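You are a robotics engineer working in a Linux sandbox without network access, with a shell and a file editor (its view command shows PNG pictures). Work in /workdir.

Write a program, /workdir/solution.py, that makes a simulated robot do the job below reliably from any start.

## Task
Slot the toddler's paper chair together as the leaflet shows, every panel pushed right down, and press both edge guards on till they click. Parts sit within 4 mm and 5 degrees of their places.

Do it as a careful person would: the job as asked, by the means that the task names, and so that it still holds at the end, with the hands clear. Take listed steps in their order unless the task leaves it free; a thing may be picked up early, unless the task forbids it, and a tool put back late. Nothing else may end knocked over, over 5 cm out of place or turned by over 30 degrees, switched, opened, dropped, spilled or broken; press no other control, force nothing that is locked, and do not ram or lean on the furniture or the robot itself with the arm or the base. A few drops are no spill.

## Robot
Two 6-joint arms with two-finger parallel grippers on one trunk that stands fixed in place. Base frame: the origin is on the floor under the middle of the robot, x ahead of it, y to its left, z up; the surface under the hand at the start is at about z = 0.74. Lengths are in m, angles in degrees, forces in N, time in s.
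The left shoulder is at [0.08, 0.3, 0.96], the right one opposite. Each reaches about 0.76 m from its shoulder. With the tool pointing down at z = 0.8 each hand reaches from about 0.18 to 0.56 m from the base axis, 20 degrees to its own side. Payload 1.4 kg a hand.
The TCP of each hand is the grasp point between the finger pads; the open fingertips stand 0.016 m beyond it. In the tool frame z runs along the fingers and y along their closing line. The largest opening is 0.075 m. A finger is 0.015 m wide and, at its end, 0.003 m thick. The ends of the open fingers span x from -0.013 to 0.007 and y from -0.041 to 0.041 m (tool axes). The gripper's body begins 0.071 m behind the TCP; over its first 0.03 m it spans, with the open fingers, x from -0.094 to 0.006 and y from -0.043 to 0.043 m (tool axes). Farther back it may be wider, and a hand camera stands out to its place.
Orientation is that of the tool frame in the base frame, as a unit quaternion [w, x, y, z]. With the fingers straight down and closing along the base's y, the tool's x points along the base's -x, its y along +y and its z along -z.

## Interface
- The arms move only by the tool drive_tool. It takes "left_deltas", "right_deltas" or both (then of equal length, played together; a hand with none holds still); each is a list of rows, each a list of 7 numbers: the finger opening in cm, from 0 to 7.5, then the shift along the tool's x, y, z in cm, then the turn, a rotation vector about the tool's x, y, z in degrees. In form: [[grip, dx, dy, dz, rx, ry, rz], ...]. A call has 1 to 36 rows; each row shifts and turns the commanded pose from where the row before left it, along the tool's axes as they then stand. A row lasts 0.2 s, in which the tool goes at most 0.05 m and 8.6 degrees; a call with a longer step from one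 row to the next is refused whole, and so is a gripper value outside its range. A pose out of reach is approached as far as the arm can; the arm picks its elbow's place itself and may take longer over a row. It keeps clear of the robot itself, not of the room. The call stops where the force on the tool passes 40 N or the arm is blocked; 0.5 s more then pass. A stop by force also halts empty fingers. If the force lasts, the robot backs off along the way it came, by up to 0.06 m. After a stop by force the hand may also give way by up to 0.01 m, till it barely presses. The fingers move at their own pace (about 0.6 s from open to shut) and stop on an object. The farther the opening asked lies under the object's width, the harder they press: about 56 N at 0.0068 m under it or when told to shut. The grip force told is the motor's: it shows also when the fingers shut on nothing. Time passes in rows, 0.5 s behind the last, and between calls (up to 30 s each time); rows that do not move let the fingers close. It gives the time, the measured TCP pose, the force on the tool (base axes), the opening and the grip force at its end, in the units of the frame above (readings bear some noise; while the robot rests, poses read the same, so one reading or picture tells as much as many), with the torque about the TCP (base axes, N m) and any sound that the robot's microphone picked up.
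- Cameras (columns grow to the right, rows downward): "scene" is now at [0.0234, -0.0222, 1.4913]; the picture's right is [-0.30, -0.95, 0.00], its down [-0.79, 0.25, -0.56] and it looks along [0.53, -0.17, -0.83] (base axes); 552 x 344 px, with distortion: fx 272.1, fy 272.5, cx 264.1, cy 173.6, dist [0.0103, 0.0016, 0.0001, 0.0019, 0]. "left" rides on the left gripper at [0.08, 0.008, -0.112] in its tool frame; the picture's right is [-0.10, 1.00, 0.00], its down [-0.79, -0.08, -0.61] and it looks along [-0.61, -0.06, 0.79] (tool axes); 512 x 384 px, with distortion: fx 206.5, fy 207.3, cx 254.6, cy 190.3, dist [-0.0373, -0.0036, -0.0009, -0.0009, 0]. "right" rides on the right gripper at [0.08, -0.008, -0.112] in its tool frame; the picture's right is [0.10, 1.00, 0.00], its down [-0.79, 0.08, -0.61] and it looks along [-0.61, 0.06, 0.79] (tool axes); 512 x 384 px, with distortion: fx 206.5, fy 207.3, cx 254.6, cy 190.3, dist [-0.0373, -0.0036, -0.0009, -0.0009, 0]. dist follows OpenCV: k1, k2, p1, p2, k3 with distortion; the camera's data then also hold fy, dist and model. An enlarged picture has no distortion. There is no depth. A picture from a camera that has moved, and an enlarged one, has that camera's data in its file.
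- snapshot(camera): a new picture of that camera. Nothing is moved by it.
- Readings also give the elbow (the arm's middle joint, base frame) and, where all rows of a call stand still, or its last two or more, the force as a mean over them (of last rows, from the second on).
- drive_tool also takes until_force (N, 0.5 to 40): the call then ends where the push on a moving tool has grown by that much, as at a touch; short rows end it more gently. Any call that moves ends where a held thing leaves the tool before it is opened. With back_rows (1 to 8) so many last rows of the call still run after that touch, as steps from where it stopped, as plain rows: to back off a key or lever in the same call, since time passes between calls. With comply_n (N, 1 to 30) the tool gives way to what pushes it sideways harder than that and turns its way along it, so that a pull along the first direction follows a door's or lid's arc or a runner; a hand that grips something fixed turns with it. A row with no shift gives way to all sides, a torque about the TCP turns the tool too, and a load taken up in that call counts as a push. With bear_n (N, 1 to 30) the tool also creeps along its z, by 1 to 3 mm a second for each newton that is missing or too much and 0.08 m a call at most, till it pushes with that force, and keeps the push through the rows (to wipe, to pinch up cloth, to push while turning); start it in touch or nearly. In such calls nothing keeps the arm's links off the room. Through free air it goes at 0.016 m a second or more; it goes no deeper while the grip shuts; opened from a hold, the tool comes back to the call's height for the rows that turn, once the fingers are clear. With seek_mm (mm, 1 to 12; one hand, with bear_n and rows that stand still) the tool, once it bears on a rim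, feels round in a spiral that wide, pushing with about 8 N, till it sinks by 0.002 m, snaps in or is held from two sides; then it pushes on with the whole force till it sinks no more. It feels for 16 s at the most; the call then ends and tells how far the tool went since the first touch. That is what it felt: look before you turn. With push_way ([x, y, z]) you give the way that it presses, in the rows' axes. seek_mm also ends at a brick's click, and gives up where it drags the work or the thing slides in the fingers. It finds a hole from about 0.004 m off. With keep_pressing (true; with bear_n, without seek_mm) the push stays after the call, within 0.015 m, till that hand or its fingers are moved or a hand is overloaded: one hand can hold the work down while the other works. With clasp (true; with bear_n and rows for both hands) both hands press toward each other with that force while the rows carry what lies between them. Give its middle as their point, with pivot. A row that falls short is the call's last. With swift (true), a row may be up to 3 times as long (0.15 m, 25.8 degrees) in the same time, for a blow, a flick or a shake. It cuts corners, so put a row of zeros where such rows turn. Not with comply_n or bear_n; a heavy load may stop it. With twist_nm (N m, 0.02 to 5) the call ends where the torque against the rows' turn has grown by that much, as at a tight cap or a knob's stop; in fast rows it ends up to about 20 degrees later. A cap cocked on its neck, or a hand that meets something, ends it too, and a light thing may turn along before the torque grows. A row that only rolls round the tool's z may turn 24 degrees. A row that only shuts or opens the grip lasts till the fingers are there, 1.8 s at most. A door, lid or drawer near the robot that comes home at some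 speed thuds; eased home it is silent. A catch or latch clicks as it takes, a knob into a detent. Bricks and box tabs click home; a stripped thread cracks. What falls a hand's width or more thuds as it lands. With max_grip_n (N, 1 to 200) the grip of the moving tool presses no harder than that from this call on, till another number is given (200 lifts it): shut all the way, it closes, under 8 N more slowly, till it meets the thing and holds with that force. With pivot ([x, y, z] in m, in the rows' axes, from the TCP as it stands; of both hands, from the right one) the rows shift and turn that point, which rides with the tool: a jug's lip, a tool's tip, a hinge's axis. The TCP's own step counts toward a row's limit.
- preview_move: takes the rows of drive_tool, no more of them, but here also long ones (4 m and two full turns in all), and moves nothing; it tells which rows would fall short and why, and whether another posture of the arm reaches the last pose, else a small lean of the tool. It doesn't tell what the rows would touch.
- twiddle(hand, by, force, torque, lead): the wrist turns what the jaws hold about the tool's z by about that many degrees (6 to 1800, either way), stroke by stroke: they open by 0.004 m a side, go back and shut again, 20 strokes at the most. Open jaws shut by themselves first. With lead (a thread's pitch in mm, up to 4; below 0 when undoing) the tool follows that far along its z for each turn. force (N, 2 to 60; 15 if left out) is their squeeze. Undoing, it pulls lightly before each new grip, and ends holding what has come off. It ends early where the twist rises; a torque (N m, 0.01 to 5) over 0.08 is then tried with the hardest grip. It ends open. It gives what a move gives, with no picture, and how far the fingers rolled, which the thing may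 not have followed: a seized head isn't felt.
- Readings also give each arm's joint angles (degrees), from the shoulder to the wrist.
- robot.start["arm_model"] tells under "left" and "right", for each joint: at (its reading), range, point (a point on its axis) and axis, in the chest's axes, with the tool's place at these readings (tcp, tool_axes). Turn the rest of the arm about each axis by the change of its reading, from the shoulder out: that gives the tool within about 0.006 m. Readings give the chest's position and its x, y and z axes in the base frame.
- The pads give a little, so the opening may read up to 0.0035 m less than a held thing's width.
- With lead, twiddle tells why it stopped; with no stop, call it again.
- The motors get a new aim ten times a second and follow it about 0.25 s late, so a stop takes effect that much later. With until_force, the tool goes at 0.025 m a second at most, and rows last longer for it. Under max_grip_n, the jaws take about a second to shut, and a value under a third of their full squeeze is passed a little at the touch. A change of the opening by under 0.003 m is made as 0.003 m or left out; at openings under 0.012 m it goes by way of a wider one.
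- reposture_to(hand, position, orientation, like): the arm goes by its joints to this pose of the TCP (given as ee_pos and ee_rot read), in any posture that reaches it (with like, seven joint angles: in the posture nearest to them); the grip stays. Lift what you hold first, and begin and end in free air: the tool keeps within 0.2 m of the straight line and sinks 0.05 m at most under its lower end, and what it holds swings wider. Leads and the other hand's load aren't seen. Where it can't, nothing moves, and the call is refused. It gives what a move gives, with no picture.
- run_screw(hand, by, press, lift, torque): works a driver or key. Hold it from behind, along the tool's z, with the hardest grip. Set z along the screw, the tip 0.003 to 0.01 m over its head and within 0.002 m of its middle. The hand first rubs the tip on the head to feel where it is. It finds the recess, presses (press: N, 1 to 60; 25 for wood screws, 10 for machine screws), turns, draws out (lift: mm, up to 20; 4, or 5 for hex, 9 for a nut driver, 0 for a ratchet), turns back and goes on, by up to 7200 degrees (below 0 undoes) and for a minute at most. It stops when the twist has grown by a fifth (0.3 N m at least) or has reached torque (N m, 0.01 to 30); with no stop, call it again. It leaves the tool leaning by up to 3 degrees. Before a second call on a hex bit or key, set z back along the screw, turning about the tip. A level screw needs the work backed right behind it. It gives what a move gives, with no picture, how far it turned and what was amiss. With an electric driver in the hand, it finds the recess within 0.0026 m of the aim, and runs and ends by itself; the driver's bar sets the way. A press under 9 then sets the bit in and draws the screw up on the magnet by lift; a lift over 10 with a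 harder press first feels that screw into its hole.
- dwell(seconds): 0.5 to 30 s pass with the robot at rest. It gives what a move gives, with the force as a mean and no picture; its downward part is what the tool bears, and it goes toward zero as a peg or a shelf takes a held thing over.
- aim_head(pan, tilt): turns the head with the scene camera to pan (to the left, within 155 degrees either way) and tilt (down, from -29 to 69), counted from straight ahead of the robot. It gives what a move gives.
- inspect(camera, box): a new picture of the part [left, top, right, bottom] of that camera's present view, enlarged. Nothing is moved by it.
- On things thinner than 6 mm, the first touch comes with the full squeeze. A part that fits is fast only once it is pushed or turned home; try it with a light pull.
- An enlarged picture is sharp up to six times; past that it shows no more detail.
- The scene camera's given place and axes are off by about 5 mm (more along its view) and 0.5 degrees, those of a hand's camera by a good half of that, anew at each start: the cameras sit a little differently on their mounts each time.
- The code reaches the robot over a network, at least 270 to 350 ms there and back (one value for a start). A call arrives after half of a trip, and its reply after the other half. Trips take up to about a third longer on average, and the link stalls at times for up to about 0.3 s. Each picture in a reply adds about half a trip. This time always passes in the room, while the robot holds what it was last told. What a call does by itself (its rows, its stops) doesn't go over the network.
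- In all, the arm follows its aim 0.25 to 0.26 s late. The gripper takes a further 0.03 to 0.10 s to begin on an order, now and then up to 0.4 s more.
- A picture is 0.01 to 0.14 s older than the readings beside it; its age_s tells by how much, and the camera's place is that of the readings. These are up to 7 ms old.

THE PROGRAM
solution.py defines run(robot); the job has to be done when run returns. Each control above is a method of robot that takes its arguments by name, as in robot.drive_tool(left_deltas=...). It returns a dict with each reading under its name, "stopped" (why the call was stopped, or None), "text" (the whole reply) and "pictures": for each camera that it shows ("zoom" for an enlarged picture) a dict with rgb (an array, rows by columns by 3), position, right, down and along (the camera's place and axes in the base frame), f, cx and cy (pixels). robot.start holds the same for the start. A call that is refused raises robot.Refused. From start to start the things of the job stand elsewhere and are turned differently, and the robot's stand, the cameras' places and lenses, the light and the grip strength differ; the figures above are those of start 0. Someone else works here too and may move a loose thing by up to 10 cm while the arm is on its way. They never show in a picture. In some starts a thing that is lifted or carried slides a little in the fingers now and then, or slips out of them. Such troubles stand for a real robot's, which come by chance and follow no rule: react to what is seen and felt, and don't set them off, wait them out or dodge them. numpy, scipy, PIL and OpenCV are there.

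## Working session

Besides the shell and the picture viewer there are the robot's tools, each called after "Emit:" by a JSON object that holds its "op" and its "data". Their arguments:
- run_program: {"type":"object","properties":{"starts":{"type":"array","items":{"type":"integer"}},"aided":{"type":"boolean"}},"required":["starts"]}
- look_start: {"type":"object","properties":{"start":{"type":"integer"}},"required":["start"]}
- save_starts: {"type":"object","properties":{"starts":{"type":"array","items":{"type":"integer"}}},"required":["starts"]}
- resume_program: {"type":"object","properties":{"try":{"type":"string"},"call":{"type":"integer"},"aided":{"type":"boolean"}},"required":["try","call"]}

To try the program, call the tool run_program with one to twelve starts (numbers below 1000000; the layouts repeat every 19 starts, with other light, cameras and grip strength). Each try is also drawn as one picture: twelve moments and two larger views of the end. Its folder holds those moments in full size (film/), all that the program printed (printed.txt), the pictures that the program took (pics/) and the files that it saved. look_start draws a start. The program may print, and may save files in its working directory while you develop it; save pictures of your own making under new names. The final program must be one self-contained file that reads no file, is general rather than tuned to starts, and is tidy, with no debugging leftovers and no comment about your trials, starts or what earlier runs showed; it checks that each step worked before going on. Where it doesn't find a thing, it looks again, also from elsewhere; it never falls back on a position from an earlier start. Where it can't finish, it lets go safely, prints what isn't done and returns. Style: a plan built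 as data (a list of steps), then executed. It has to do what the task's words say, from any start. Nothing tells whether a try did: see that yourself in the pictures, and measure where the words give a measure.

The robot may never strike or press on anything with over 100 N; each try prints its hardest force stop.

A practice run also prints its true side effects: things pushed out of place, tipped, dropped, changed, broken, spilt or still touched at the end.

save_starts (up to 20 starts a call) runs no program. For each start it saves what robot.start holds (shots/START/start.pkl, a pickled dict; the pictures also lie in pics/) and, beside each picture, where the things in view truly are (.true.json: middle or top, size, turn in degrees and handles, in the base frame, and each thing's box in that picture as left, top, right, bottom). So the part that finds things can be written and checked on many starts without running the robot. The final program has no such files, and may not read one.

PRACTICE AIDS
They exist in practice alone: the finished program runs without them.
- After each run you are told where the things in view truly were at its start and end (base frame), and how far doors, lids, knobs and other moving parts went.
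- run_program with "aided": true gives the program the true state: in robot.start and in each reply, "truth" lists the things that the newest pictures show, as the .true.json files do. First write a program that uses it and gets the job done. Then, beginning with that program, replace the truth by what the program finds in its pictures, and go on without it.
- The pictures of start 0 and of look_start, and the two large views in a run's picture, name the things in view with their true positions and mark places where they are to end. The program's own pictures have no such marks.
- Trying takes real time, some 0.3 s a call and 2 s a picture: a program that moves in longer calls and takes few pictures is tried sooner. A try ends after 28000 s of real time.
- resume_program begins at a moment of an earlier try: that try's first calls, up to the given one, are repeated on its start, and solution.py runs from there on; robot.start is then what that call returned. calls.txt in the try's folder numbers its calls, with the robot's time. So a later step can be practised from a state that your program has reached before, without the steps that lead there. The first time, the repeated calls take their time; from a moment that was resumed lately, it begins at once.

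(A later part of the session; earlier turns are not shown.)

```bash
cd /workdir/dev; cat src/80_guards.py
```

```text
# ---------------------------------------------------------------- edge guards

RESTS = [pose(X * roll * DEG, Z * height * MM) for roll, height in ((0, 8.5), (90, 6.5), (-90, 6.5), (180, 8.5))]
LYING_SPREAD = spread(2.5, 3)
SIDEWAYS_SPREAD = spread([3, 0.3, 3], [0.3, 1.5, 0.3])
GUARD_DEPTH = 0.012
CLICK_FORCES = (27, 33, 36, 38)


def floor_under(cell, view, patch):
    """The height of seat, stand or table, whichever the small thing in a patch of pixels lies on."""
    for body, height, half in ((cell.frame, SEAT_TOP, (0.135, 0.15)), (cell.stand, PLATE, STAND.hull[1, :2])):
        floor = TABLE_TOP + height * MM
        local = apply(inverse(body.T), view.on_level(patch, floor + 0.008))
        seated = body is cell.stand or any(part.shape is CHANNEL for part in cell.group(body))
        if seated and (abs(local[:, :2]) < half).all(1).mean() > 0.25:
            return floor
    return TABLE_TOP


def green_spots(cell, view):
    """The pixels of each green patch that no known thing accounts for, largest first."""
    mask = (view.colour_map("green") > 0.4).astype(np.uint8)
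    for body in cell.things:
        if body.colour == "green":
            outline = cv2.convexHull(view.project(body.corners()).astype(np.int32))
            cv2.fillConvexPoly(mask, outline, 0)
            cv2.polylines(mask, [outline], True, 0, 5)
    count, labels = cv2.connectedComponents(cv2.morphologyEx(mask, cv2.MORPH_OPEN, np.ones((2, 2), np.uint8)))
    spots = [np.argwhere(labels == k)[:, ::-1] for k in range(1, count)]
    depths = [apply(inverse(view.T), view.on_level(spot, TABLE_TOP))[:, 2].mean() for spot in spots]
    return sorted((spot for spot, depth in zip(spots, depths)
                   if depth > 0 and 60 < len(spot) * (depth / MM / view.f) ** 2 < 2500), key=len, reverse=True)


def guard_faces(T, eye, rays):
    """For each ray, a number for the face of a guard that it meets; 0 for none."""
    start, rays = apply(inverse(T), eye), (rays @ T[:3, :3])[:, None] + 1e-9
    ends = (GUARD.boxes[:, 0] - start) / rays, (GUARD.boxes[:, 1] - start) / rays
    entries = np.minimum(*ends)
    depths = np.where(entries.max(2) < np.maximum(*ends).min(2), entries.max(2), 9)
    index, box = np.arange(len(rays)), depths.argmin(1)
    axis = entries[index, box].argmax(1)
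    inner = abs(start[axis] + depths[index, box] * rays[index, 0, axis]) < GUARD.hull[1, axis] - MM
    return (depths[index, box] < 9) * (1 + axis + 3 * inner)


def seam_lead(view, T):
    """For a guard on its side: how much plainer a seam shows by its closed edge, where it belongs, than opposite."""
    across = np.outer((1, -1), np.arange(3.25, 6.1, 0.25))[..., None, None] * Z
    points = apply(T, (across + np.linspace(-14, 14, 29)[:, None] * X + Y * 6.3 * T[2, 1]) * MM)
    pixels = view.project(points).reshape(-1, 29, 2).astype(np.float32)
    tones = cv2.remap(view.tones[..., 1], pixels, None, cv2.INTER_LINEAR).mean(1).reshape(2, -1)
    closed, opened = abs(2 * tones[:, 3:-3] - tones[:, 6:] - tones[:, :-6]).max(1)
    return (closed - opened) * abs(T[2, 1])


def fit_guard(cell, view, spot):
    """How well (up to 1) a guard on any of its faces at about a spot explains the picture, and its best pose."""
    outline = view.project(apply(spot, np.array(list(itertools.product((-25, 25), (-14, 14), (0, 19)))) * MM))
    mask = cv2.fillConvexPoly(np.zeros(view.size[::-1]), cv2.convexHull(outline.astype(np.int32)), 1)
    pixels = np.argwhere(mask)[:, ::-1]
    pixels, eye = pixels[::len(pixels) // 4000 + 1], view.T[:3, 3]
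    others = [body for body in cell.things + view.covers if body.on or body.shape is not GUARD]
    pixels = pixels[~hidden(view.on_level(pixels, spot[2, 3] + 0.017), eye, others)]
    red, tone, _ = view.tones[pixels[:, 1], pixels[:, 0]].T
    green, rays = np.clip((tone - red - 0.2) / 0.15, 0, 1), view.rays(pixels)

    def merit(T):
        faces = guard_faces(T, eye, rays)
        means = np.bincount(faces, green * tone, 7) / (np.bincount(faces, green, 7) + 1e-6)
        means[4:] = means[4:].clip(None, means[1:4].max() - 0.4)
        alike = np.exp(-((tone - means[faces]) / 0.3) ** 2)
        return (green * (faces > 0) * alike).sum() / (np.maximum(green, faces > 0).sum() + 1e-6)

    fits = []
    for rest, swing in itertools.product(RESTS, (-15, 15)):
        T = spot @ pose(Z * swing * DEG)
        best = merit(T @ rest)
        for size in (3, 3, 3, 1.5, 1.5, 1.5, 0.7, 0.7, 0.3):
            for step in np.vstack([np.diag(spread(size, 3 * size))[[0, 1, 5]] * sign for sign in (1, -1)]):
                value = merit(moved(T, step) @ rest)
                if value > best:
                    best, T = value, moved(T, step)
        fits.append((best + 4 * np.clip(seam_lead(view, T @ rest), -0.03, 0), T @ rest))
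    print("   fits", np.round([max(a[0], b[0]) for a, b in zip(fits[::2], fits[1::2])], 2))  # dev
    return max(fits, key=lambda fit: fit[0])


def spot_of(cell, view, patch):
    """The place and direction of a small long patch, on what it lies on."""
    floor = floor_under(cell, view, patch)
    points = view.on_level(patch, floor + 0.01)[:, :2]
    along = np.linalg.eigh(np.cov(points.T))[1][:, 1]
    return pose(Z * np.arctan2(along[1], along[0]), [*points.mean(0), floor])


def note_guards(cell, view, enlarged):
    """Adds the guards that a view shows to the known things. enlarged gives a closer view of some points."""
    for patch in green_spots(cell, view)[:4]:
        if cell.missing("guard") > 0:
            close = enlarged(view.on_level(patch, TABLE_TOP))
            for spot in [spot_of(cell, close, patch) for patch in green_spots(cell, close)[:2]]:
                merit, T = fit_guard(cell, close, spot)
                print("   guard", round(merit, 2), T[:3, 3].round(3), round(heading(T) / DEG), T[2, :3].round(1))  # dev
                if merit > 0.72:
                    cell.things.append(Body("guard", GUARD, T, "green"))


def find_guards(cell):
    """Finds the loose guards: at the stand's front, farther round, and where the chair hides them from the head."""
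    cell.things = [b for b in cell.things if b.on or b.shape is not GUARD]
    for body, x, half in ((cell.stand, -0.1, 0.13), (cell.frame, 0, 0.25), (cell.stand, 0, 0.28), (cell.frame, 0, 0.6)):
        if cell.missing("guard") > 0:
            square = apply(body.T, list(itertools.product((x - half, x + half), (-half, half), [0])))
            note_guards(cell, cell.head_view(square), cell.head_view)
    for x, hand in itertools.product((0.15, -0.03), cell.hands):
        if all(b.on for b in cell.things if b.shape is GUARD):
            with contextlib.suppress(Trouble):
                post_watcher(cell, hand, np.array([x, hand.arm.sign * 0.14, 0.02]), steep=0.8)
                note_guards(cell, cell.observe(hand, cell.frame.corners())[0], functools.partial(cell.hand_view, hand))
            hand.park()
    return cell.waiting("guard")


@functools.cache
def guard_grips():
    """Grips from all round on a guard: by its sides, by its ends, and by its top and feet."""
    ways = (np.eye(4), 0.013, 0), (pose(Z * np.pi / 2), 0.036, 0.2), (pose(X * np.pi / 2), 0.017, 0.4)
    return [Grip(way @ backed(top_grip([0, 0, 0], tilt * DEG, spin * DEG), 0.011), Z, width, width + 0.024, 200, cost)
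            for (way, width, cost), spin, tilt in itertools.product(ways, (0, 180), range(-180, 180, 10))]


def clear_of(floor, poses, gap=1.5 * MM):
    """Tool poses raised where the fingers would come closer to a floor than gap."""
    poses = np.array(poses).reshape(-1, 4, 4)
    poses[:, 2, 3] += (floor + gap - carried(poses, FINGER_OUTLINE)[..., 2].min(1)).clip(0, 0.008)
    return poses


def bottom_of(T):
    return apply(T, GUARD.corners)[:, 2].min()


def at_guard(guard, grip, height=0.0):
    return raised(clear_of(bottom_of(guard.T), raised(guard.T @ grip.T, -0.002))[0], height)


def snug_grip(cell, hand, guard, grip):
    """A grip, shifted or narrowed as far as that keeps the fingers off what is round a guard, with its added cost."""
    misses = np.array(list(itertools.product((-2.5, 2.5), (-2.5, 2.5), (0, 6, 14, 30, 45)))) * MM
    options = []
    for aside, narrower in itertools.product((0, -3, 3, -6, 6), (0, 11)):
        option = grip._replace(T=grip.T @ shift(X * aside * MM), opening=grip.opening - narrower * MM)
        T, balls = at_guard(guard, option), hand_balls(option.opening)
        gap = clearance(apply(T, balls[:, :3]) + misses[:, None], balls[:, 3], cell.fixtures(guard), 0.0).min()
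        balked = sum(np.linalg.norm(twist(T, other) * [1, 1, 1, 0.05, 0.05, 0.05]) < 0.03 for other in hand.balked)
        options.append(option._replace(cost=abs(aside) / 15 + narrower / 20 - gap / MM + 3 * balked))
        if not gap:
            break
    return min(options, key=lambda option: option.cost)


def guard_costs(cell, guard, rests, grips, slack=0):
    """What it costs each hand to hold a guard with each grip in each of some rests; slack (mm) lets it brush things."""
    poses = np.array([clear_of(bottom_of(T), tool_poses(T, grips)) for T in rests])
    openings, extras = np.array([(grip.opening, grip.cost) for grip in grips]).T
    obstacles, eases = cell.fixtures(guard), np.zeros((2, len(rests), len(grips)))
    for (h, hand), opening in itertools.product(enumerate(cell.hands), set(openings)):
        some = (openings == opening) & (abs(poses[..., 2, 1]) < 0.5)
        eases[h][some] = hand.ease((raised(poses[some], 0.035), opening, []), (poses[some], opening, obstacles),
                                   slack=slack)
    return np.where(eases > 2, 6 / eases.clip(2, 9) + extras, np.inf)


def first_grips(cell, guard, grips):
    """For each hand and grip: what it costs to pick a guard up where it lies, and the grip as it is best made there."""
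    costs, snug = np.minimum(*(guard_costs(cell, guard, [guard.T], grips, slack)[:, 0] + slack / 2
                               for slack in (0, 14))), {}
    for h, g in zip(*np.nonzero(np.isfinite(costs))):
        snug[h, g] = snug_grip(cell, cell.hands[h], guard, grips[g])
        costs[h, g] += snug[h, g].cost
    return costs, snug


def plan_guard_move(cell, guard, place):
    """The next move on the easiest way of a guard to its post: hand, grip, and where to set it down.

    It may have to be stood on the seat and taken anew, to turn it over or to reach the post.
    """
    grips = guard_grips()
    spots = [(x, y) for x in (-115, -60) for y in (-90, -30, 30, 90)]
    rests = [cell.frame.T @ place @ way for way in (np.eye(4), HALF_TURN)]
    rests += [cell.frame.T @ in_chair(x, y, SEAT_TOP, yaw) @ rest
              for (x, y), yaw, rest in itertools.product(spots, range(0, 360, 20), RESTS)
              if (x < -100 and rest is not RESTS[3]) or yaw % 60 == 0]
    costs = guard_costs(cell, guard, rests, grips)
    for h, post, g in zip(*np.nonzero(np.isfinite(costs[:, :2]))):
        hand = cell.hands[h]
        q = hand.offsets.reading(rests[post] @ grips[g].T)[0][0]
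        costs[h, post, g] += 25 * np.linalg.norm(twist(*hand.arm.forward([q, hand.leaning(q, -10 * Z)])[0])[:3])
    onward = costs + np.where(np.arange(len(rests)) < 2, 0, np.inf)[:, None]
    for _ in range(3):
        to_go = (costs + onward.min(1, keepdims=True) + 1).min((0, 2))
        onward[:, 2:] = (costs + to_go[:, None])[:, 2:]
    if guard.on:
        h, g = cell.hands.index(guard.on), np.argmax([np.trace((guard.on.hold @ grip.T)[:3, :3]) for grip in grips])
        firsts, snug = np.zeros((2, len(grips))), {}
        onward[:, :2] += 9  # after a mishap a new grip is safer
    else:
        firsts, snug = first_grips(cell, guard, grips)
        h, g = np.unravel_index((firsts + onward.min(1)).argmin(), firsts.shape)
    rest = onward[h, :, g].argmin()
    if not np.isfinite(firsts[h, g] + onward[h, rest, g]):
        raise Trouble("no way is found to bring a guard to its post")
    return cell.hands[h], snug.get((h, g)), inverse(cell.frame.T) @ rests[rest]


def look_at_guard(cell, hand, guard):
    middle = guard.T[:3, 3]
    look(cell, hand, cube_round(middle, 0.08), [] if hand.load else [(guard, LYING_SPREAD)], cube_round(middle))


def take_guard(cell, hand, guard, grip):
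    hand.travel(at_guard(guard, grip, 0.04), grip.opening)
    close_in(hand, lambda: at_guard(guard, grip, 0.028), lambda: look_at_guard(cell, hand, guard), 4 * MM)
    reach_for(hand, guard, at_guard(guard, grip))
    hand.take(guard, close_on(hand, guard, grip))
    hand.straight(raised(hand.where(), 0.04))


def set_guard_down(cell, hand, guard, rest):
    def at_rest(height=0.0):
        return raised(clear_of(bottom_of(cell.frame.T @ rest), cell.frame.T @ rest @ inverse(hand.hold))[0], height)

    hand.travel(at_rest(0.035))
    with contextlib.suppress(Unclear):
        close_in(hand, lambda: at_rest(0.02), lambda: look_at_guard(cell, hand, guard), 6 * MM)
    hand.straight(at_rest(-0.002), until_force=8)
    let_go(hand, None, 0.02)
    hand.straight(raised(hand.where(), 0.035))


def watch_guard(cell, watcher, guard):
    middle = guard.T[:3, 3]
    if cell.measure(watcher, guard, SIDEWAYS_SPREAD, cube_round(middle, 0.08), cube_round(middle, 0.04)) < 0.45:
        raise Unclear("the guard is not seen over its post")


def press_guard(cell, hand, guard, place):
    """Sets the held guard on its post while the other hand watches, and pushes ever harder till it clicks."""
    watcher = cell.other(hand)

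    def above(height):
        return holding(cell, hand, place, height)

    def look_anew():
        look_at_guard(cell, hand, guard)
        watch_guard(cell, watcher, guard)

    def set_on():
        lower_in(cell, hand, place, [(GUARD_DEPTH, ACROSS)], 0.001, look_anew, 1.5 * MM)

    def centre():
        for within in (1.8, 1.8, 2.2, 3):
            watch_guard(cell, watcher, guard)
            tell("on")  # dev
            along, _, up = twist(cell.frame.T @ place, guard.T)[:3]
            if abs(along) < within * MM and up < 0.007:
                return
            if abs(along) > 0.007:
                hand.rise(0.03)
                set_on()
            else:
                for height in (0.006, 0.005, 0):
                    hand.straight(above(height), onward=True)
        raise Trouble("the guard does not sit on its post")

    def level():
        """Lets the guard settle on its post between loosened fingers, and takes it again."""
        along, across = twist(cell.frame.T @ place, guard.T)[:2]
        let_go(hand, None, 0.008)
        guard.T = cell.frame.T @ place @ shift([along, across, 0.002])
        hand.take(guard, close_on(hand, guard, hand.last_grip))

    def tell(*what):  # dev
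        print("   press", *what, (twist(cell.frame.T @ place, guard.T) * [1e3, 1e3, 1e3, 57, 57, 57]).round(1), hand.tells("contact_force"))  # dev

    post_watcher(cell, watcher, place[:3, 3], hand.bodies_at(above(0.06), above(0)))
    set_on()
    for force in CLICK_FORCES:
        centre()
        if force > CLICK_FORCES[0]:
            level()
            centre()
        before = hand.where()
        tell(force)  # dev
        hand.push(force * cell.frame.T[:3, :3] @ [-0.05, -0.07 * np.sign(place[1, 3]), -1])
        hand.settle(before)
    raise Trouble("the guard does not click")


def click_guard_on(cell, hand, guard, place):
    """Presses the held guard on, and lets go as soon as it clicks. If it does not, it is lifted off again."""
    with contextlib.suppress(Clicked):
        try:
            press_guard(cell, hand, guard, place)
        except Trouble:
            hand.rise(0.03)
            raise
    hand.straight(holding(cell, hand, place))
    hand.settle(holding(cell, hand, place), 2.5 * MM)
    let_go(hand, cell.frame, 0.02)
    guard.T = cell.frame.T @ place
    hand.rise(0.035)


def choose_guard(cell, place):
    """The guard in a hand, or else the nearest one that can be brought to a post; and its next move."""
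    if cell.holder():
        return cell.holder().load, plan_guard_move(cell, cell.holder().load, place)
    for hand in cell.hands:
        hand.park()
    cell.find_furniture()
    for guard in sorted(find_guards(cell), key=lambda guard: np.linalg.norm((guard.T - cell.frame.T @ place)[1:3, 3])):
        with contextlib.suppress(Trouble):
            return guard, plan_guard_move(cell, guard, place)
    raise Trouble("no guard can be brought to its post")


def put_guard_on(cell, _, place):
    """Brings a guard to a post, by way of the seat where need be, and presses it on."""
    for _ in range(6):
        if cell.placed("guard", place):
            return
        guard, (hand, grip, rest) = choose_guard(cell, place)
        print("   move", hand.side, grip and (grip.width, grip.T[:3, 2].round(2), round(grip.cost, 1)), rest[:3, 3].round(3), round(heading(rest) / DEG), rest[2, :3].round())  # dev
        if not hand.load:
            take_guard(cell, hand, guard, grip)
        if rest[2, 3] > 0.3:
            click_guard_on(cell, hand, guard, rest)
        else:
            set_guard_down(cell, hand, guard, rest)
    raise Trouble("the guard does not get to its post")
```

```bash
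cd /workdir; grep -n -B8 -A12 "not where it was" runs/024_start170/notes.txt | cut -c1-220 | head -120
```

```text
282-   guard 0.89 [0.344 0.339 0.758] 179 [0. 0. 1.]
283-   fits [0.86 0.62 0.73 0.53]
284-   guard 0.86 [ 0.295 -0.062  0.908] -141 [0. 0. 1.]
285-   move right (0.013, array([-0.87,  0.  , -0.5 ]), np.float64(0.0)) [ 0.132 -0.12   0.341] -180 [0. 0. 1.]
286-obs 561 r hand -6.2 5.4 -3.9 0.3 0.0 -0.0 | hold  | all 0.72/1345 0.87/302 part 0.84/83 0.00/0 | fr -0.2 -0.3
287-obs 566 r hand -0.2 0.8 -0.4 0.0 0.0 -0.0 | hold  | all 0.66/1283 0.87/294 part 0.79/61 0.00/0 | fr 0.0 0.0 -
288-   watch left [  0. 257. 130.] [ 24.  24.  45.  55.  50. -85.] 6.2 20
289-obs 577 r hand -3.9 0.4 -9.7 -1.0 0.2 -0.1 | hold 0.5 -0.4 -1.1 -0.2 -0.4 -0.0 | all 0.87/114 0.79/178 part 0.17/48 0.00/0 | fr 0.2 0.6 -
290:guard: the guard is not where it was
291-   found frame 0.9
292-   found stand 0.9
293-   move right None [-0.115 -0.09   0.169] 160 [0. 0. 1.]
294-obs 589 r hand -0.2 -5.3 -5.2 0.9 0.2 0.4 | hold -0.1 -0.3 0.7 -0.2 0.0 -0.0 | all 0.66/740 0.96/143 part 0.78/51 0.00/0 | fr -0.2 0.0 
295-obs 593 r hand 0.5 1.6 -1.3 -0.3 0.0 -0.0 | hold -0.2 0.1 -0.1 0.0 0.0 0.0 | all 0.63/694 0.98/122 part 0.71/52 0.00/0 | fr -0.0 0.0 
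296-   found frame 0.89
297-   found stand 0.9
298-   fits [0.89 0.75 0.65 0.59]
299-   guard 0.89 [0.344 0.34  0.758] 179 [0. 0. 1.]
300-   fits [0.93 0.69 0.57 0.46]
301-   guard 0.93 [ 0.298 -0.076  0.908] 161 [0. 0. 1.]
302-   move right (0.013, array([-0.87,  0.  , -0.5 ]), np.float64(0.0)) [ 0.132 -0.12   0.341] -180 [0. 0. 1.]
--
327-   found stand 0.9
328-   fits [0.89 0.75 0.73 0.59]
329-   guard 0.89 [0.344 0.34  0.758] 179 [0. 0. 1.]
330-   move left (0.013, array([-0.77,  0.  , -0.64]), np.float64(0.2)) [0.132 0.12  0.341] -180 [0. 0. 1.]
331-obs 663 l hand -1.4 -1.3 1.7 1.3 -0.1 -0.5 | hold  | all 0.82/1051 0.90/254 part 0.86/96 0.00/0 | fr -0.6 -0.8
332-obs 667 l hand -1.8 0.9 -0.3 -0.4 -0.2 -0.3 | hold  | all 0.81/936 0.91/257 part 0.85/91 0.00/0 | fr 0.3 0.2 -
333-   watch right [  -7. -301.   46.] [ 15.  19.  73.  12.  32. -40.] 4.1 20
334-obs 676 l hand 0.5 -5.3 -0.5 1.3 0.6 0.1 | hold -1.7 -0.0 -2.9 -0.1 -0.6 0.1 | all 0.79/199 0.79/208 part 0.30/61 0.00/0 | fr 0.0 0.3 0
335:guard: the guard is not where it was
336-   found frame 0.89
337-   found stand 0.9
338-   move left None [-0.115 -0.09   0.169] 120 [-0.  0.  1.]
339-obs 688 l hand 10.6 -0.7 -6.9 0.5 0.9 0.5 | hold -0.6 -0.4 1.1 -0.3 0.2 -0.1 | all 0.76/521 0.77/109 part 0.71/58 0.00/0 | fr -0.1 -0.1
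340-obs 692 l hand 0.8 0.6 -0.7 0.2 -0.1 -0.0 | hold -0.5 0.0 0.7 -0.2 0.2 -0.1 | all 0.70/527 0.75/100 part 0.64/59 0.00/0 | fr -0.0 -0.0
341-   found frame 0.9
342-   found stand 0.91
343-   fits [0.87 0.73 0.62 0.53]
344-   guard 0.87 [ 0.297 -0.072  0.908] 122 [0. 0. 1.]
345-   move left (0.013, array([-0.77,  0.  , -0.64]), np.float64(0.0)) [0.132 0.12  0.341] -180 [0. 0. 1.]
346-obs 707 l hand -0.1 -1.4 -0.8 0.2 0.0 0.1 | hold  | all 0.76/610 0.74/98 part 0.91/96 0.00/0 | fr -0.5 0.6 
347-obs 712 l hand 0.3 1.4 -0.1 -0.2 -0.1 -0.1 | hold  | all 0.74/621 0.75/89 part 0.84/87 0.00/0 | fr -0.3 0.1 
```

```bash
cd /workdir/dev; cat src/65_grips.py
```

```text
# ---------------------------------------------------------------- grips

HALF_TURN = pose(Z * np.pi)
RACKED_SPREAD = spread([3, 1, 0.5], [1.5, 0.3, 0.4])
LOOSE_SPREAD = spread([4, 3, 1.5], [3, 0.4, 1.5])
# T and the way back are in the part's axes; with a final grip the part can be brought to its place
Grip = collections.namedtuple("Grip", "T back width opening force cost final", defaults=[False])


class Kind:
    """How a kind of part is taken from above and slotted in (mm, N)."""

    def __init__(self, side, width, opening, depth, spots, catches=(), release=-1, force=200):
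        self.side, self.spots, self.force = side, spots, force
        self.width, self.opening, self.depth, self.release = (v * MM for v in (width, opening, depth, release))
        self.catches = np.array(catches) * MM


KINDS = {BAR: Kind("left", 6, 26, 14, (-90, -76, -44, -30, -16, 16, 30, 44, 76, 90), (90, 45)),
         RIB: Kind("left", 6, 26, 14, (-75, -25, 25, 75), (70, 35)),
         SLAT: Kind("left", 6, 26, 14, range(-120, 121, 15)),
         CHANNEL: Kind("right", 48, 63, -3, range(-120, 121, 15), (47, 22), 15, 30)}
PINCHES = {  # other ways to hold a part: closing line, width, opening, and the x, y and z of spots between the fingers
    BAR: [(X, 52, 56, [30], [0], (22, 38)), (X, 22, 26, [135], [0], (-38, -15)),
          (Y, 6, 20, (30, 90, 139), [0], (40, -40))],
    RIB: [(X, 34, 46, [25], [0], (18, 28)), (X, 34, 38, [75], [0], [28]), (X, 29, 33, [93.5], [0], [-28]),
          (Z, 70, 75, (25, 58), [0], [0]), (Y, 6, 20, (25, 62, 103), [0], (30, -30))],
    SLAT: [(Z, 52, 66, (0, 30, 60, 90, 137), [0], [0]), (X, 22, 26, [135], [0], [-18]),
           (Y, 6, 20, (20, 60, 100, 139), [0], (21, -21))],
    CHANNEL: [(Z, 53, 67, (30, 90, 137), (-14, 14), [0]), (Y, 48, 63, (30, 90, 137), [0], (-14, 14))]}
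EDGE_FORCE = 30


def raised(T, height):
    return shift(Z * height) @ T


def backed(T, distance):
    return T @ shift(-Z * distance)


def lean_of(part):
    return np.arctan2(part.T[2, 1], part.T[2, 2])


def righted(part, height):
    """In a part's axes: its pose if it were stood up straight about its middle line at some height."""
    return pose(-X * lean_of(part), Z * height) @ shift(-Z * height)


def tool_poses(T, grips, distance=0.0):
    """The tool's poses for these grips on a part at pose T, drawn back by a distance."""
    poses = np.array([grip.T for grip in grips])
    poses[:, :3, 3] += distance * np.array([grip.back for grip in grips])
    return T @ poses


def fitting(shape, grips):
    """Those grips at which the gripper's body and camera are clear of the part."""
    balls = hand_balls(0)
    balls = balls[balls[:, 2] < -0.07]
    balls[-1, 3] += 0.015
    gaps = clearance(carried(tool_poses(np.eye(4), grips), balls), balls[:, 3], [Body("part", shape, np.eye(4))])
    return list(itertools.compress(grips, gaps > 4 * MM))


@functools.cache
def top_grips(shape):
    """Grips on a part's faces from above."""
    kind = KINDS[shape]
    return fitting(shape, [Grip(top_grip([spot * MM, 0, shape.hull[1, 2] - kind.depth], tilt * DEG, spin * DEG), Z,
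                                kind.width, kind.opening, kind.force, abs(spot) / 40 + abs(tilt) / 25)
                           for spot, tilt, spin in itertools.product(kind.spots, range(-35, 61, 5), (0, 180))])


@functools.cache
def spare_grips(shape):
    """Grips from all round for a part that has fallen over: across its edges, on a tab, or on the very rim."""
    grips = []
    for line, width, opening, xs, *spots in PINCHES[shape]:
        square = pose(np.c_[np.cross(line, np.roll(line, 1)), line, np.roll(line, 1)])
        skews, force = (0, -20, 20) if width < 20 else [0], EDGE_FORCE if width > 6 else 200
        for *spot, flip, turn, askew, out in itertools.product(
                {*xs, *(-x for x in xs)}, *spots, (0, 180), range(0, 360, 15), skews, (7, 13)):
            T = shift(np.array(spot) * MM) @ square @ pose(Y * turn * DEG)
            T = T @ pose(X * askew * DEG) @ pose(Z * flip * DEG)
            cost = abs(spot[0]) / 40 + 5 * abs(T[0, 2]) + out / 3 + 20 / (opening - width) + abs(askew) / 5
            grips.append(Grip(backed(T, out * MM), -T[:3, 2], width * MM, opening * MM, force, cost))
    return fitting(shape, grips)


# ---------------------------------------------------------------- taking a part

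def get_bearings(cell, hand, over):
    """Before a hand's first job: looks down on things from high above, to learn how far its readings are off."""
    if not hand.offsets.seen:
        cell.make_way(hand)
        x, y = min(over.T[0, 3], 0.48), over.T[1, 3]
        options = np.array(list(itertools.product((0, 0.04, 0.08, 0.12), (0, 0.04), (0, 10, 20, 30))))
        poses = np.array([top_grip([x - back, y, 0.96 + up], tilt * DEG) for back, up, tilt in options])
        q, room = hand.offsets.reading(poses)
        ease = np.minimum(room, hand.room(q, cell.obstacles(hand), hand_balls(0.075)) / MM - 30)
        hand.travel(poses[(ease.clip(None, 5) - options @ [20, 20, 0.08]).argmax()])
        cell.observe(hand, over.corners())


def look(cell, hand, points, loose=(), detail=None):
    """Looks with a hand's own camera and the head's, and makes sure that the parts in question are there."""
    views = cell.observe(hand, points, loose, detail)
    for part in [part for part, _ in loose] + ([hand.load] if hand.load else []):
        share, count = agreement(views, [part], cell.things)
        ends, end_count = agreement(views, [part], cell.things, ends_only=True)
        slid = part.shape is CHANNEL and not part.on and end_count >= 8 and ends < 0.5
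        if share < (0.4 if part is hand.load else 0.5) or count < 8 or slid:
            part.on = part.on if part.on in cell.hands else None
            raise Unclear(f"the {part.name} is not where it was")


def close_in(hand, goal, look_anew, within=3 * MM):
    """Looks and corrects till the tool truly stands at the pose that goal() gives."""
    lever = max(0.04, hand.load.shape.hull[1, 0]) if hand.load else 0.14
    for _ in range(4):
        look_anew()
        off = np.linalg.norm(twist(hand.where(), goal()) * [1, 1, 1, lever, lever, lever])
        if off > within:
            hand.straight(goal())
        hand.settle(goal(), within / 3)
        if off < 2 * within:
            return
    raise Trouble(f"the {hand.side} hand does not come to rest in its place")


def reach_for(hand, part, T):
    """Takes the open fingers round a part, or back again if they do not get there freely."""
    start = hand.where()
    way = (T - start)[:3, 3]
    if hand.straight(T, until_force=12) or (T - hand.where())[:3, 3] @ unit(way) > 0.009:
        hand.balked.append(T)
        hand.straight(start)
        raise Trouble(f"the {hand.side} hand met something on its way to the {part.name}")
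    hand.settle(T, 1.5 * MM)


def close_on(hand, part, grip):
    """Shuts the fingers on a part, and returns its pose in the tool. They centre it, and square it if it is thin."""
    hold, hand.last_grip = inverse(hand.where()) @ part.T, grip
    if abs(hand.grip(0, max_grip_n=grip.force) - grip.width + MM) > 3.6 * MM:
        hand.grip(grip.opening)
        raise Trouble(f"the {hand.side} hand did not close on the {part.name}")
    if grip.width < 0.02:
        across = hold[:3, abs(hold[1, :3]).argmax()]
        hold = pose(np.cross(across, Y * np.sign(across[1]))) @ hold
    return shift(-Y * apply(hold, grip.T[:3, 3])[1]) @ hold


def approach(cell, hand, part, grip):
    """Brings a hand by sight to its grip on a part."""
    if part.on:
        play = RACKED_SPREAD if part.on is cell.stand else spread(2, 0.8)
    else:
        play = ON_TABLE if part is cell.frame else LOOSE_SPREAD if part.T[2, 2] > 0.9 else FALLEN_SPREAD
    within = np.clip((grip.opening - grip.width) / 3, 2 * MM, 5 * MM)

    def before(distance):
        return tool_poses(part.T, [grip], distance)[0]

    def look_anew():
        look(cell, hand, part.corners(), [(part, play)])

    hand.travel(before(0.056 + 0.025 * hand.offsets.doubt(before(0))), grip.opening)
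    close_in(hand, lambda: before(0.046), look_anew, within)
    reach_for(hand, part, before(0))
    if not part.on:
        look_anew()
        hand.settle(before(0), within)


def grasp(cell, hand, part, grip):
    approach(cell, hand, part, grip)
    return close_on(hand, part, grip)


def way_out(cell, hand):
    """How far a hand has to draw its load from under whatever overhangs it, before it can lift it."""
    rim, obstacles = apply(hand.load.T, rim_of(hand.load.shape)), cell.fixtures(hand.load)

    def merit(aside):
        shifts = np.vstack([np.linspace(aside / 2, aside, 5) + Z * 0.008,
                            aside + np.outer(np.arange(0.01, 0.1, 0.005), Z)])
        gap = clearance(rim + shifts[:, None], np.zeros(len(rim)), obstacles).min() / MM
        ease = hand.ease((np.array([shift(way) @ hand.where() for way in shifts[4::3]]), hand.width, obstacles)).min()
        return min(gap, 9) + min(ease, 0) - np.linalg.norm(aside) / 0.015 + 6 * (not aside.any())

    return max((apply(pose(Z * turn * DEG), X * far) for far in (0, 0.015, 0.03, 0.045) for turn in range(0, 360, 30)),
               key=merit)


def pick_up(cell, hand, part, grip):
    loose = not part.on
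    hand.take(part, grasp(cell, hand, part, grip))
    aside = way_out(cell, hand) if loose else np.zeros(3)
    if aside.any():
        print("   aside", (aside / MM).round())  # dev
        hand.straight(shift(aside + Z * 0.008) @ hand.where())
    hand.straight(raised(hand.where(), 0.1), 0.15)
    cell.observe(hand, part.corners())


def let_go(hand, on, by=0.012):
    part = hand.load
    hand.load, part.on = None, on
    hand.grip(min(0.075, hand.tells("opening") + by))


# ---------------------------------------------------------------- passing a part from hand to hand

def fingertip_gaps(cell, part, grips):
    """For grips of one opening: how near (mm) the open fingertips come to anything on their way."""
    balls = hand_balls(grips[0].opening)
    tips = balls[balls[:, 2] > -0.03]
    return np.min([clearance(carried(tool_poses(part.T, grips, distance), tips), tips[:, 3], cell.fixtures(), 0.004)
                   for distance in (0, 0.005, 0.012, 0.025)], axis=0) / MM


def takeable(cell, hand, part, grips, slack):
    """The grips with which a hand can pick a part up, with slack (mm) to brush past things. Tight ones cost more."""
    obstacles, result = cell.fixtures(part), []
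    for opening, group in itertools.groupby(grips, lambda grip: grip.opening):
        some = list(group)
        poses = tool_poses(part.T, some)
        ease = hand.ease((poses, opening, obstacles), (tool_poses(part.T, some, 0.065), opening, obstacles),
                         (raised(poses, 0.1), opening, []), slack=slack)
        result += [grip._replace(cost=grip.cost + 2 * max(0, 9 - e) + 2 * (4 - gap))
                   for grip, e, gap in zip(some, ease, fingertip_gaps(cell, part, some))
                   if e > 3 - slack / 2 and gap > -0.7 - slack / 3]
    return result


def grip_pairs(firsts, seconds):
    """Pairs of grips that two hands can have on one part, the cheapest first, each with the gap between the hands."""
    if not firsts or not seconds:
        return []
    firsts = sorted(firsts, key=lambda grip: grip.cost)
    balls, pairs = hand_balls(seconds[0].opening), []
    takers = np.hstack([carried(tool_poses(np.eye(4), seconds, distance), balls) for distance in (0, 0.06)])
    for k in np.unique(np.geomspace(1, len(firsts), 20000 // len(seconds)).astype(int)) - 1:
        giver = [Body("hand", shape, tool_poses(np.eye(4), [firsts[k]], distance)[0])
                 for shape in (hand_shape(firsts[k].opening), CAMERA_BOOM) for distance in (0, 0.045)]
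        gaps = clearance(takers, np.tile(balls[:, 3], 2), giver)
        pairs += [(firsts[k], second, gap) for second, gap in zip(seconds, gaps) if gap > 0.012]
    return sorted(pairs, key=lambda pair: pair[0].cost + pair[1].cost + max(0, 33 - pair[2] / MM) / 2)


def plan_meeting(cell, giver, part, pairs):
    """A pair of grips for the giver and the other hand, and a pose in the air at which both can hold a part so."""
    taker, obstacles = cell.other(giver), cell.fixtures(part)
    level = np.array([pose(Z * yaw * DEG, at) for *at, yaw in itertools.product(
        np.arange(0.3, 0.55, 0.04), np.arange(-0.12, 0.2, 0.06), (0.97, 1.0, 1.06, 1.12), range(0, 360, 15))])
    for inland, roll in itertools.product((0.075, -1), (0, 45, -45, 90, -90)):
        places, rooms = level[level[:, 0, 3] > cell.edge + inland] @ pose(X * roll * DEG), {}
        places = places[clearance(carried(places, part.shape.corners), np.zeros(8), obstacles) > 0.03]
        far = np.linalg.norm(places[:, :3, 3] - apply(cell.frame.T, [-0.06, 0, 0.28]), axis=1)
        for first, second, gap in pairs[:200] + pairs[200::len(pairs) // 200 + 1]:
            for hand, grip in ((giver, first), (taker, second)):
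                if (hand, id(grip)) not in rooms:
                    rooms[hand, id(grip)] = np.minimum(*(hand.arm.comfort(tool_poses(places, [grip], distance))
                                                         for distance in (0, 0.06)))
            room = np.minimum(rooms[giver, id(first)], rooms[taker, id(second)]).clip(None, 15)
            for place in places[np.argsort(15 * far - room - 99 * (room > 9))[:min(12, (room > 9).sum())]]:
                giving, taking = (place @ first.T)[None], [tool_poses(place, [second], d) for d in (0, 0.06)]
                q, balls = taker.offsets.reading(taking[0])[0], hand_balls(second.opening)
                if (clearance(carried(place[None], part.shape.balls), part.shape.balls[:, 3], obstacles)[0] > 0.025
                        and giver.ease((giving, first.opening, obstacles))[0] > 8
                        and taker.ease(*((poses, second.opening, obstacles) for poses in taking))[0] > 8
                        and taker.room(q, giver.bodies_at(*giving), balls)[0] > min(0.025, gap - 0.008)):
                    print("   meeting", giver.side, roll, round(heading(place) / DEG), place[:3, 3].round(2), "first", (first.T[:3, 3] / MM).round(), first.T[:3, 2].round(2), round(first.width / MM), round(first.cost, 1), "second", (second.T[:3, 3] / MM).round(), second.T[:3, 2].round(2), second.final, round(gap / MM))  # dev
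                    return first, second, place
    return None


def plan_hand_over(cell, part, finals, slack=0):
    """Giver, both grips and meeting place for passing a part on, to one of the other hand's final grips if that can be.

    Failing that, it goes to a grip from which it can be passed back.
    """
    if part.on in cell.hands:
        firsts = {part.on: [part.on.last_grip._replace(T=inverse(part.on.hold))]}
    else:
        grips = top_grips(part.shape) + ([] if part.on else spare_grips(part.shape))
        firsts = {hand: takeable(cell, hand, part, grips, slack) for hand in cell.hands}
    givers = sorted(filter(firsts.get, firsts), key=lambda hand: min(grip.cost for grip in firsts[hand]))
    for direct, giver in itertools.product((True, False), givers):
        seconds = finals[cell.other(giver)]
        if not direct:
            onward = grip_pairs(top_grips(part.shape), (finals[giver] or seconds)[:10])
            seconds = list({id(first): first for first, _, gap in onward if gap > 0.025}.values())
        meeting = plan_meeting(cell, giver, part, grip_pairs(firsts[giver], seconds))
        if meeting:
            return giver, *meeting
    if not slack and not part.on:
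        return plan_hand_over(cell, part, finals, 4)
    raise Trouble(f"no way is found to get hold of the {part.name}")


def pass_along(cell, part, finals):
    """Picks a part up and passes it between the hands till one of them has it by one of its final grips."""
    for hand in cell.hands:
        get_bearings(cell, hand, part.on if part.on is cell.stand and hand is cell.left else cell.frame)
    for _ in range(4):
        giver, first, second, meeting = plan_hand_over(cell, part, finals)
        if not giver.load:
            cell.make_way(giver)
            pick_up(cell, giver, part, first)
            continue
        taker = cell.other(giver)
        cell.make_way(giver)
        giver.travel(meeting @ inverse(giver.hold))
        cell.observe(giver, part.corners())
        hold = grasp(cell, taker, part, second)
        let_go(giver, None, first.opening - first.width + MM)
        taker.take(part, hold)
        giver.straight(shift(part.T[:3, :3] @ first.back * 0.045) @ giver.where())
        if second.final:
            return
    raise Trouble(f"the {part.name} does not get into the right grip")
```

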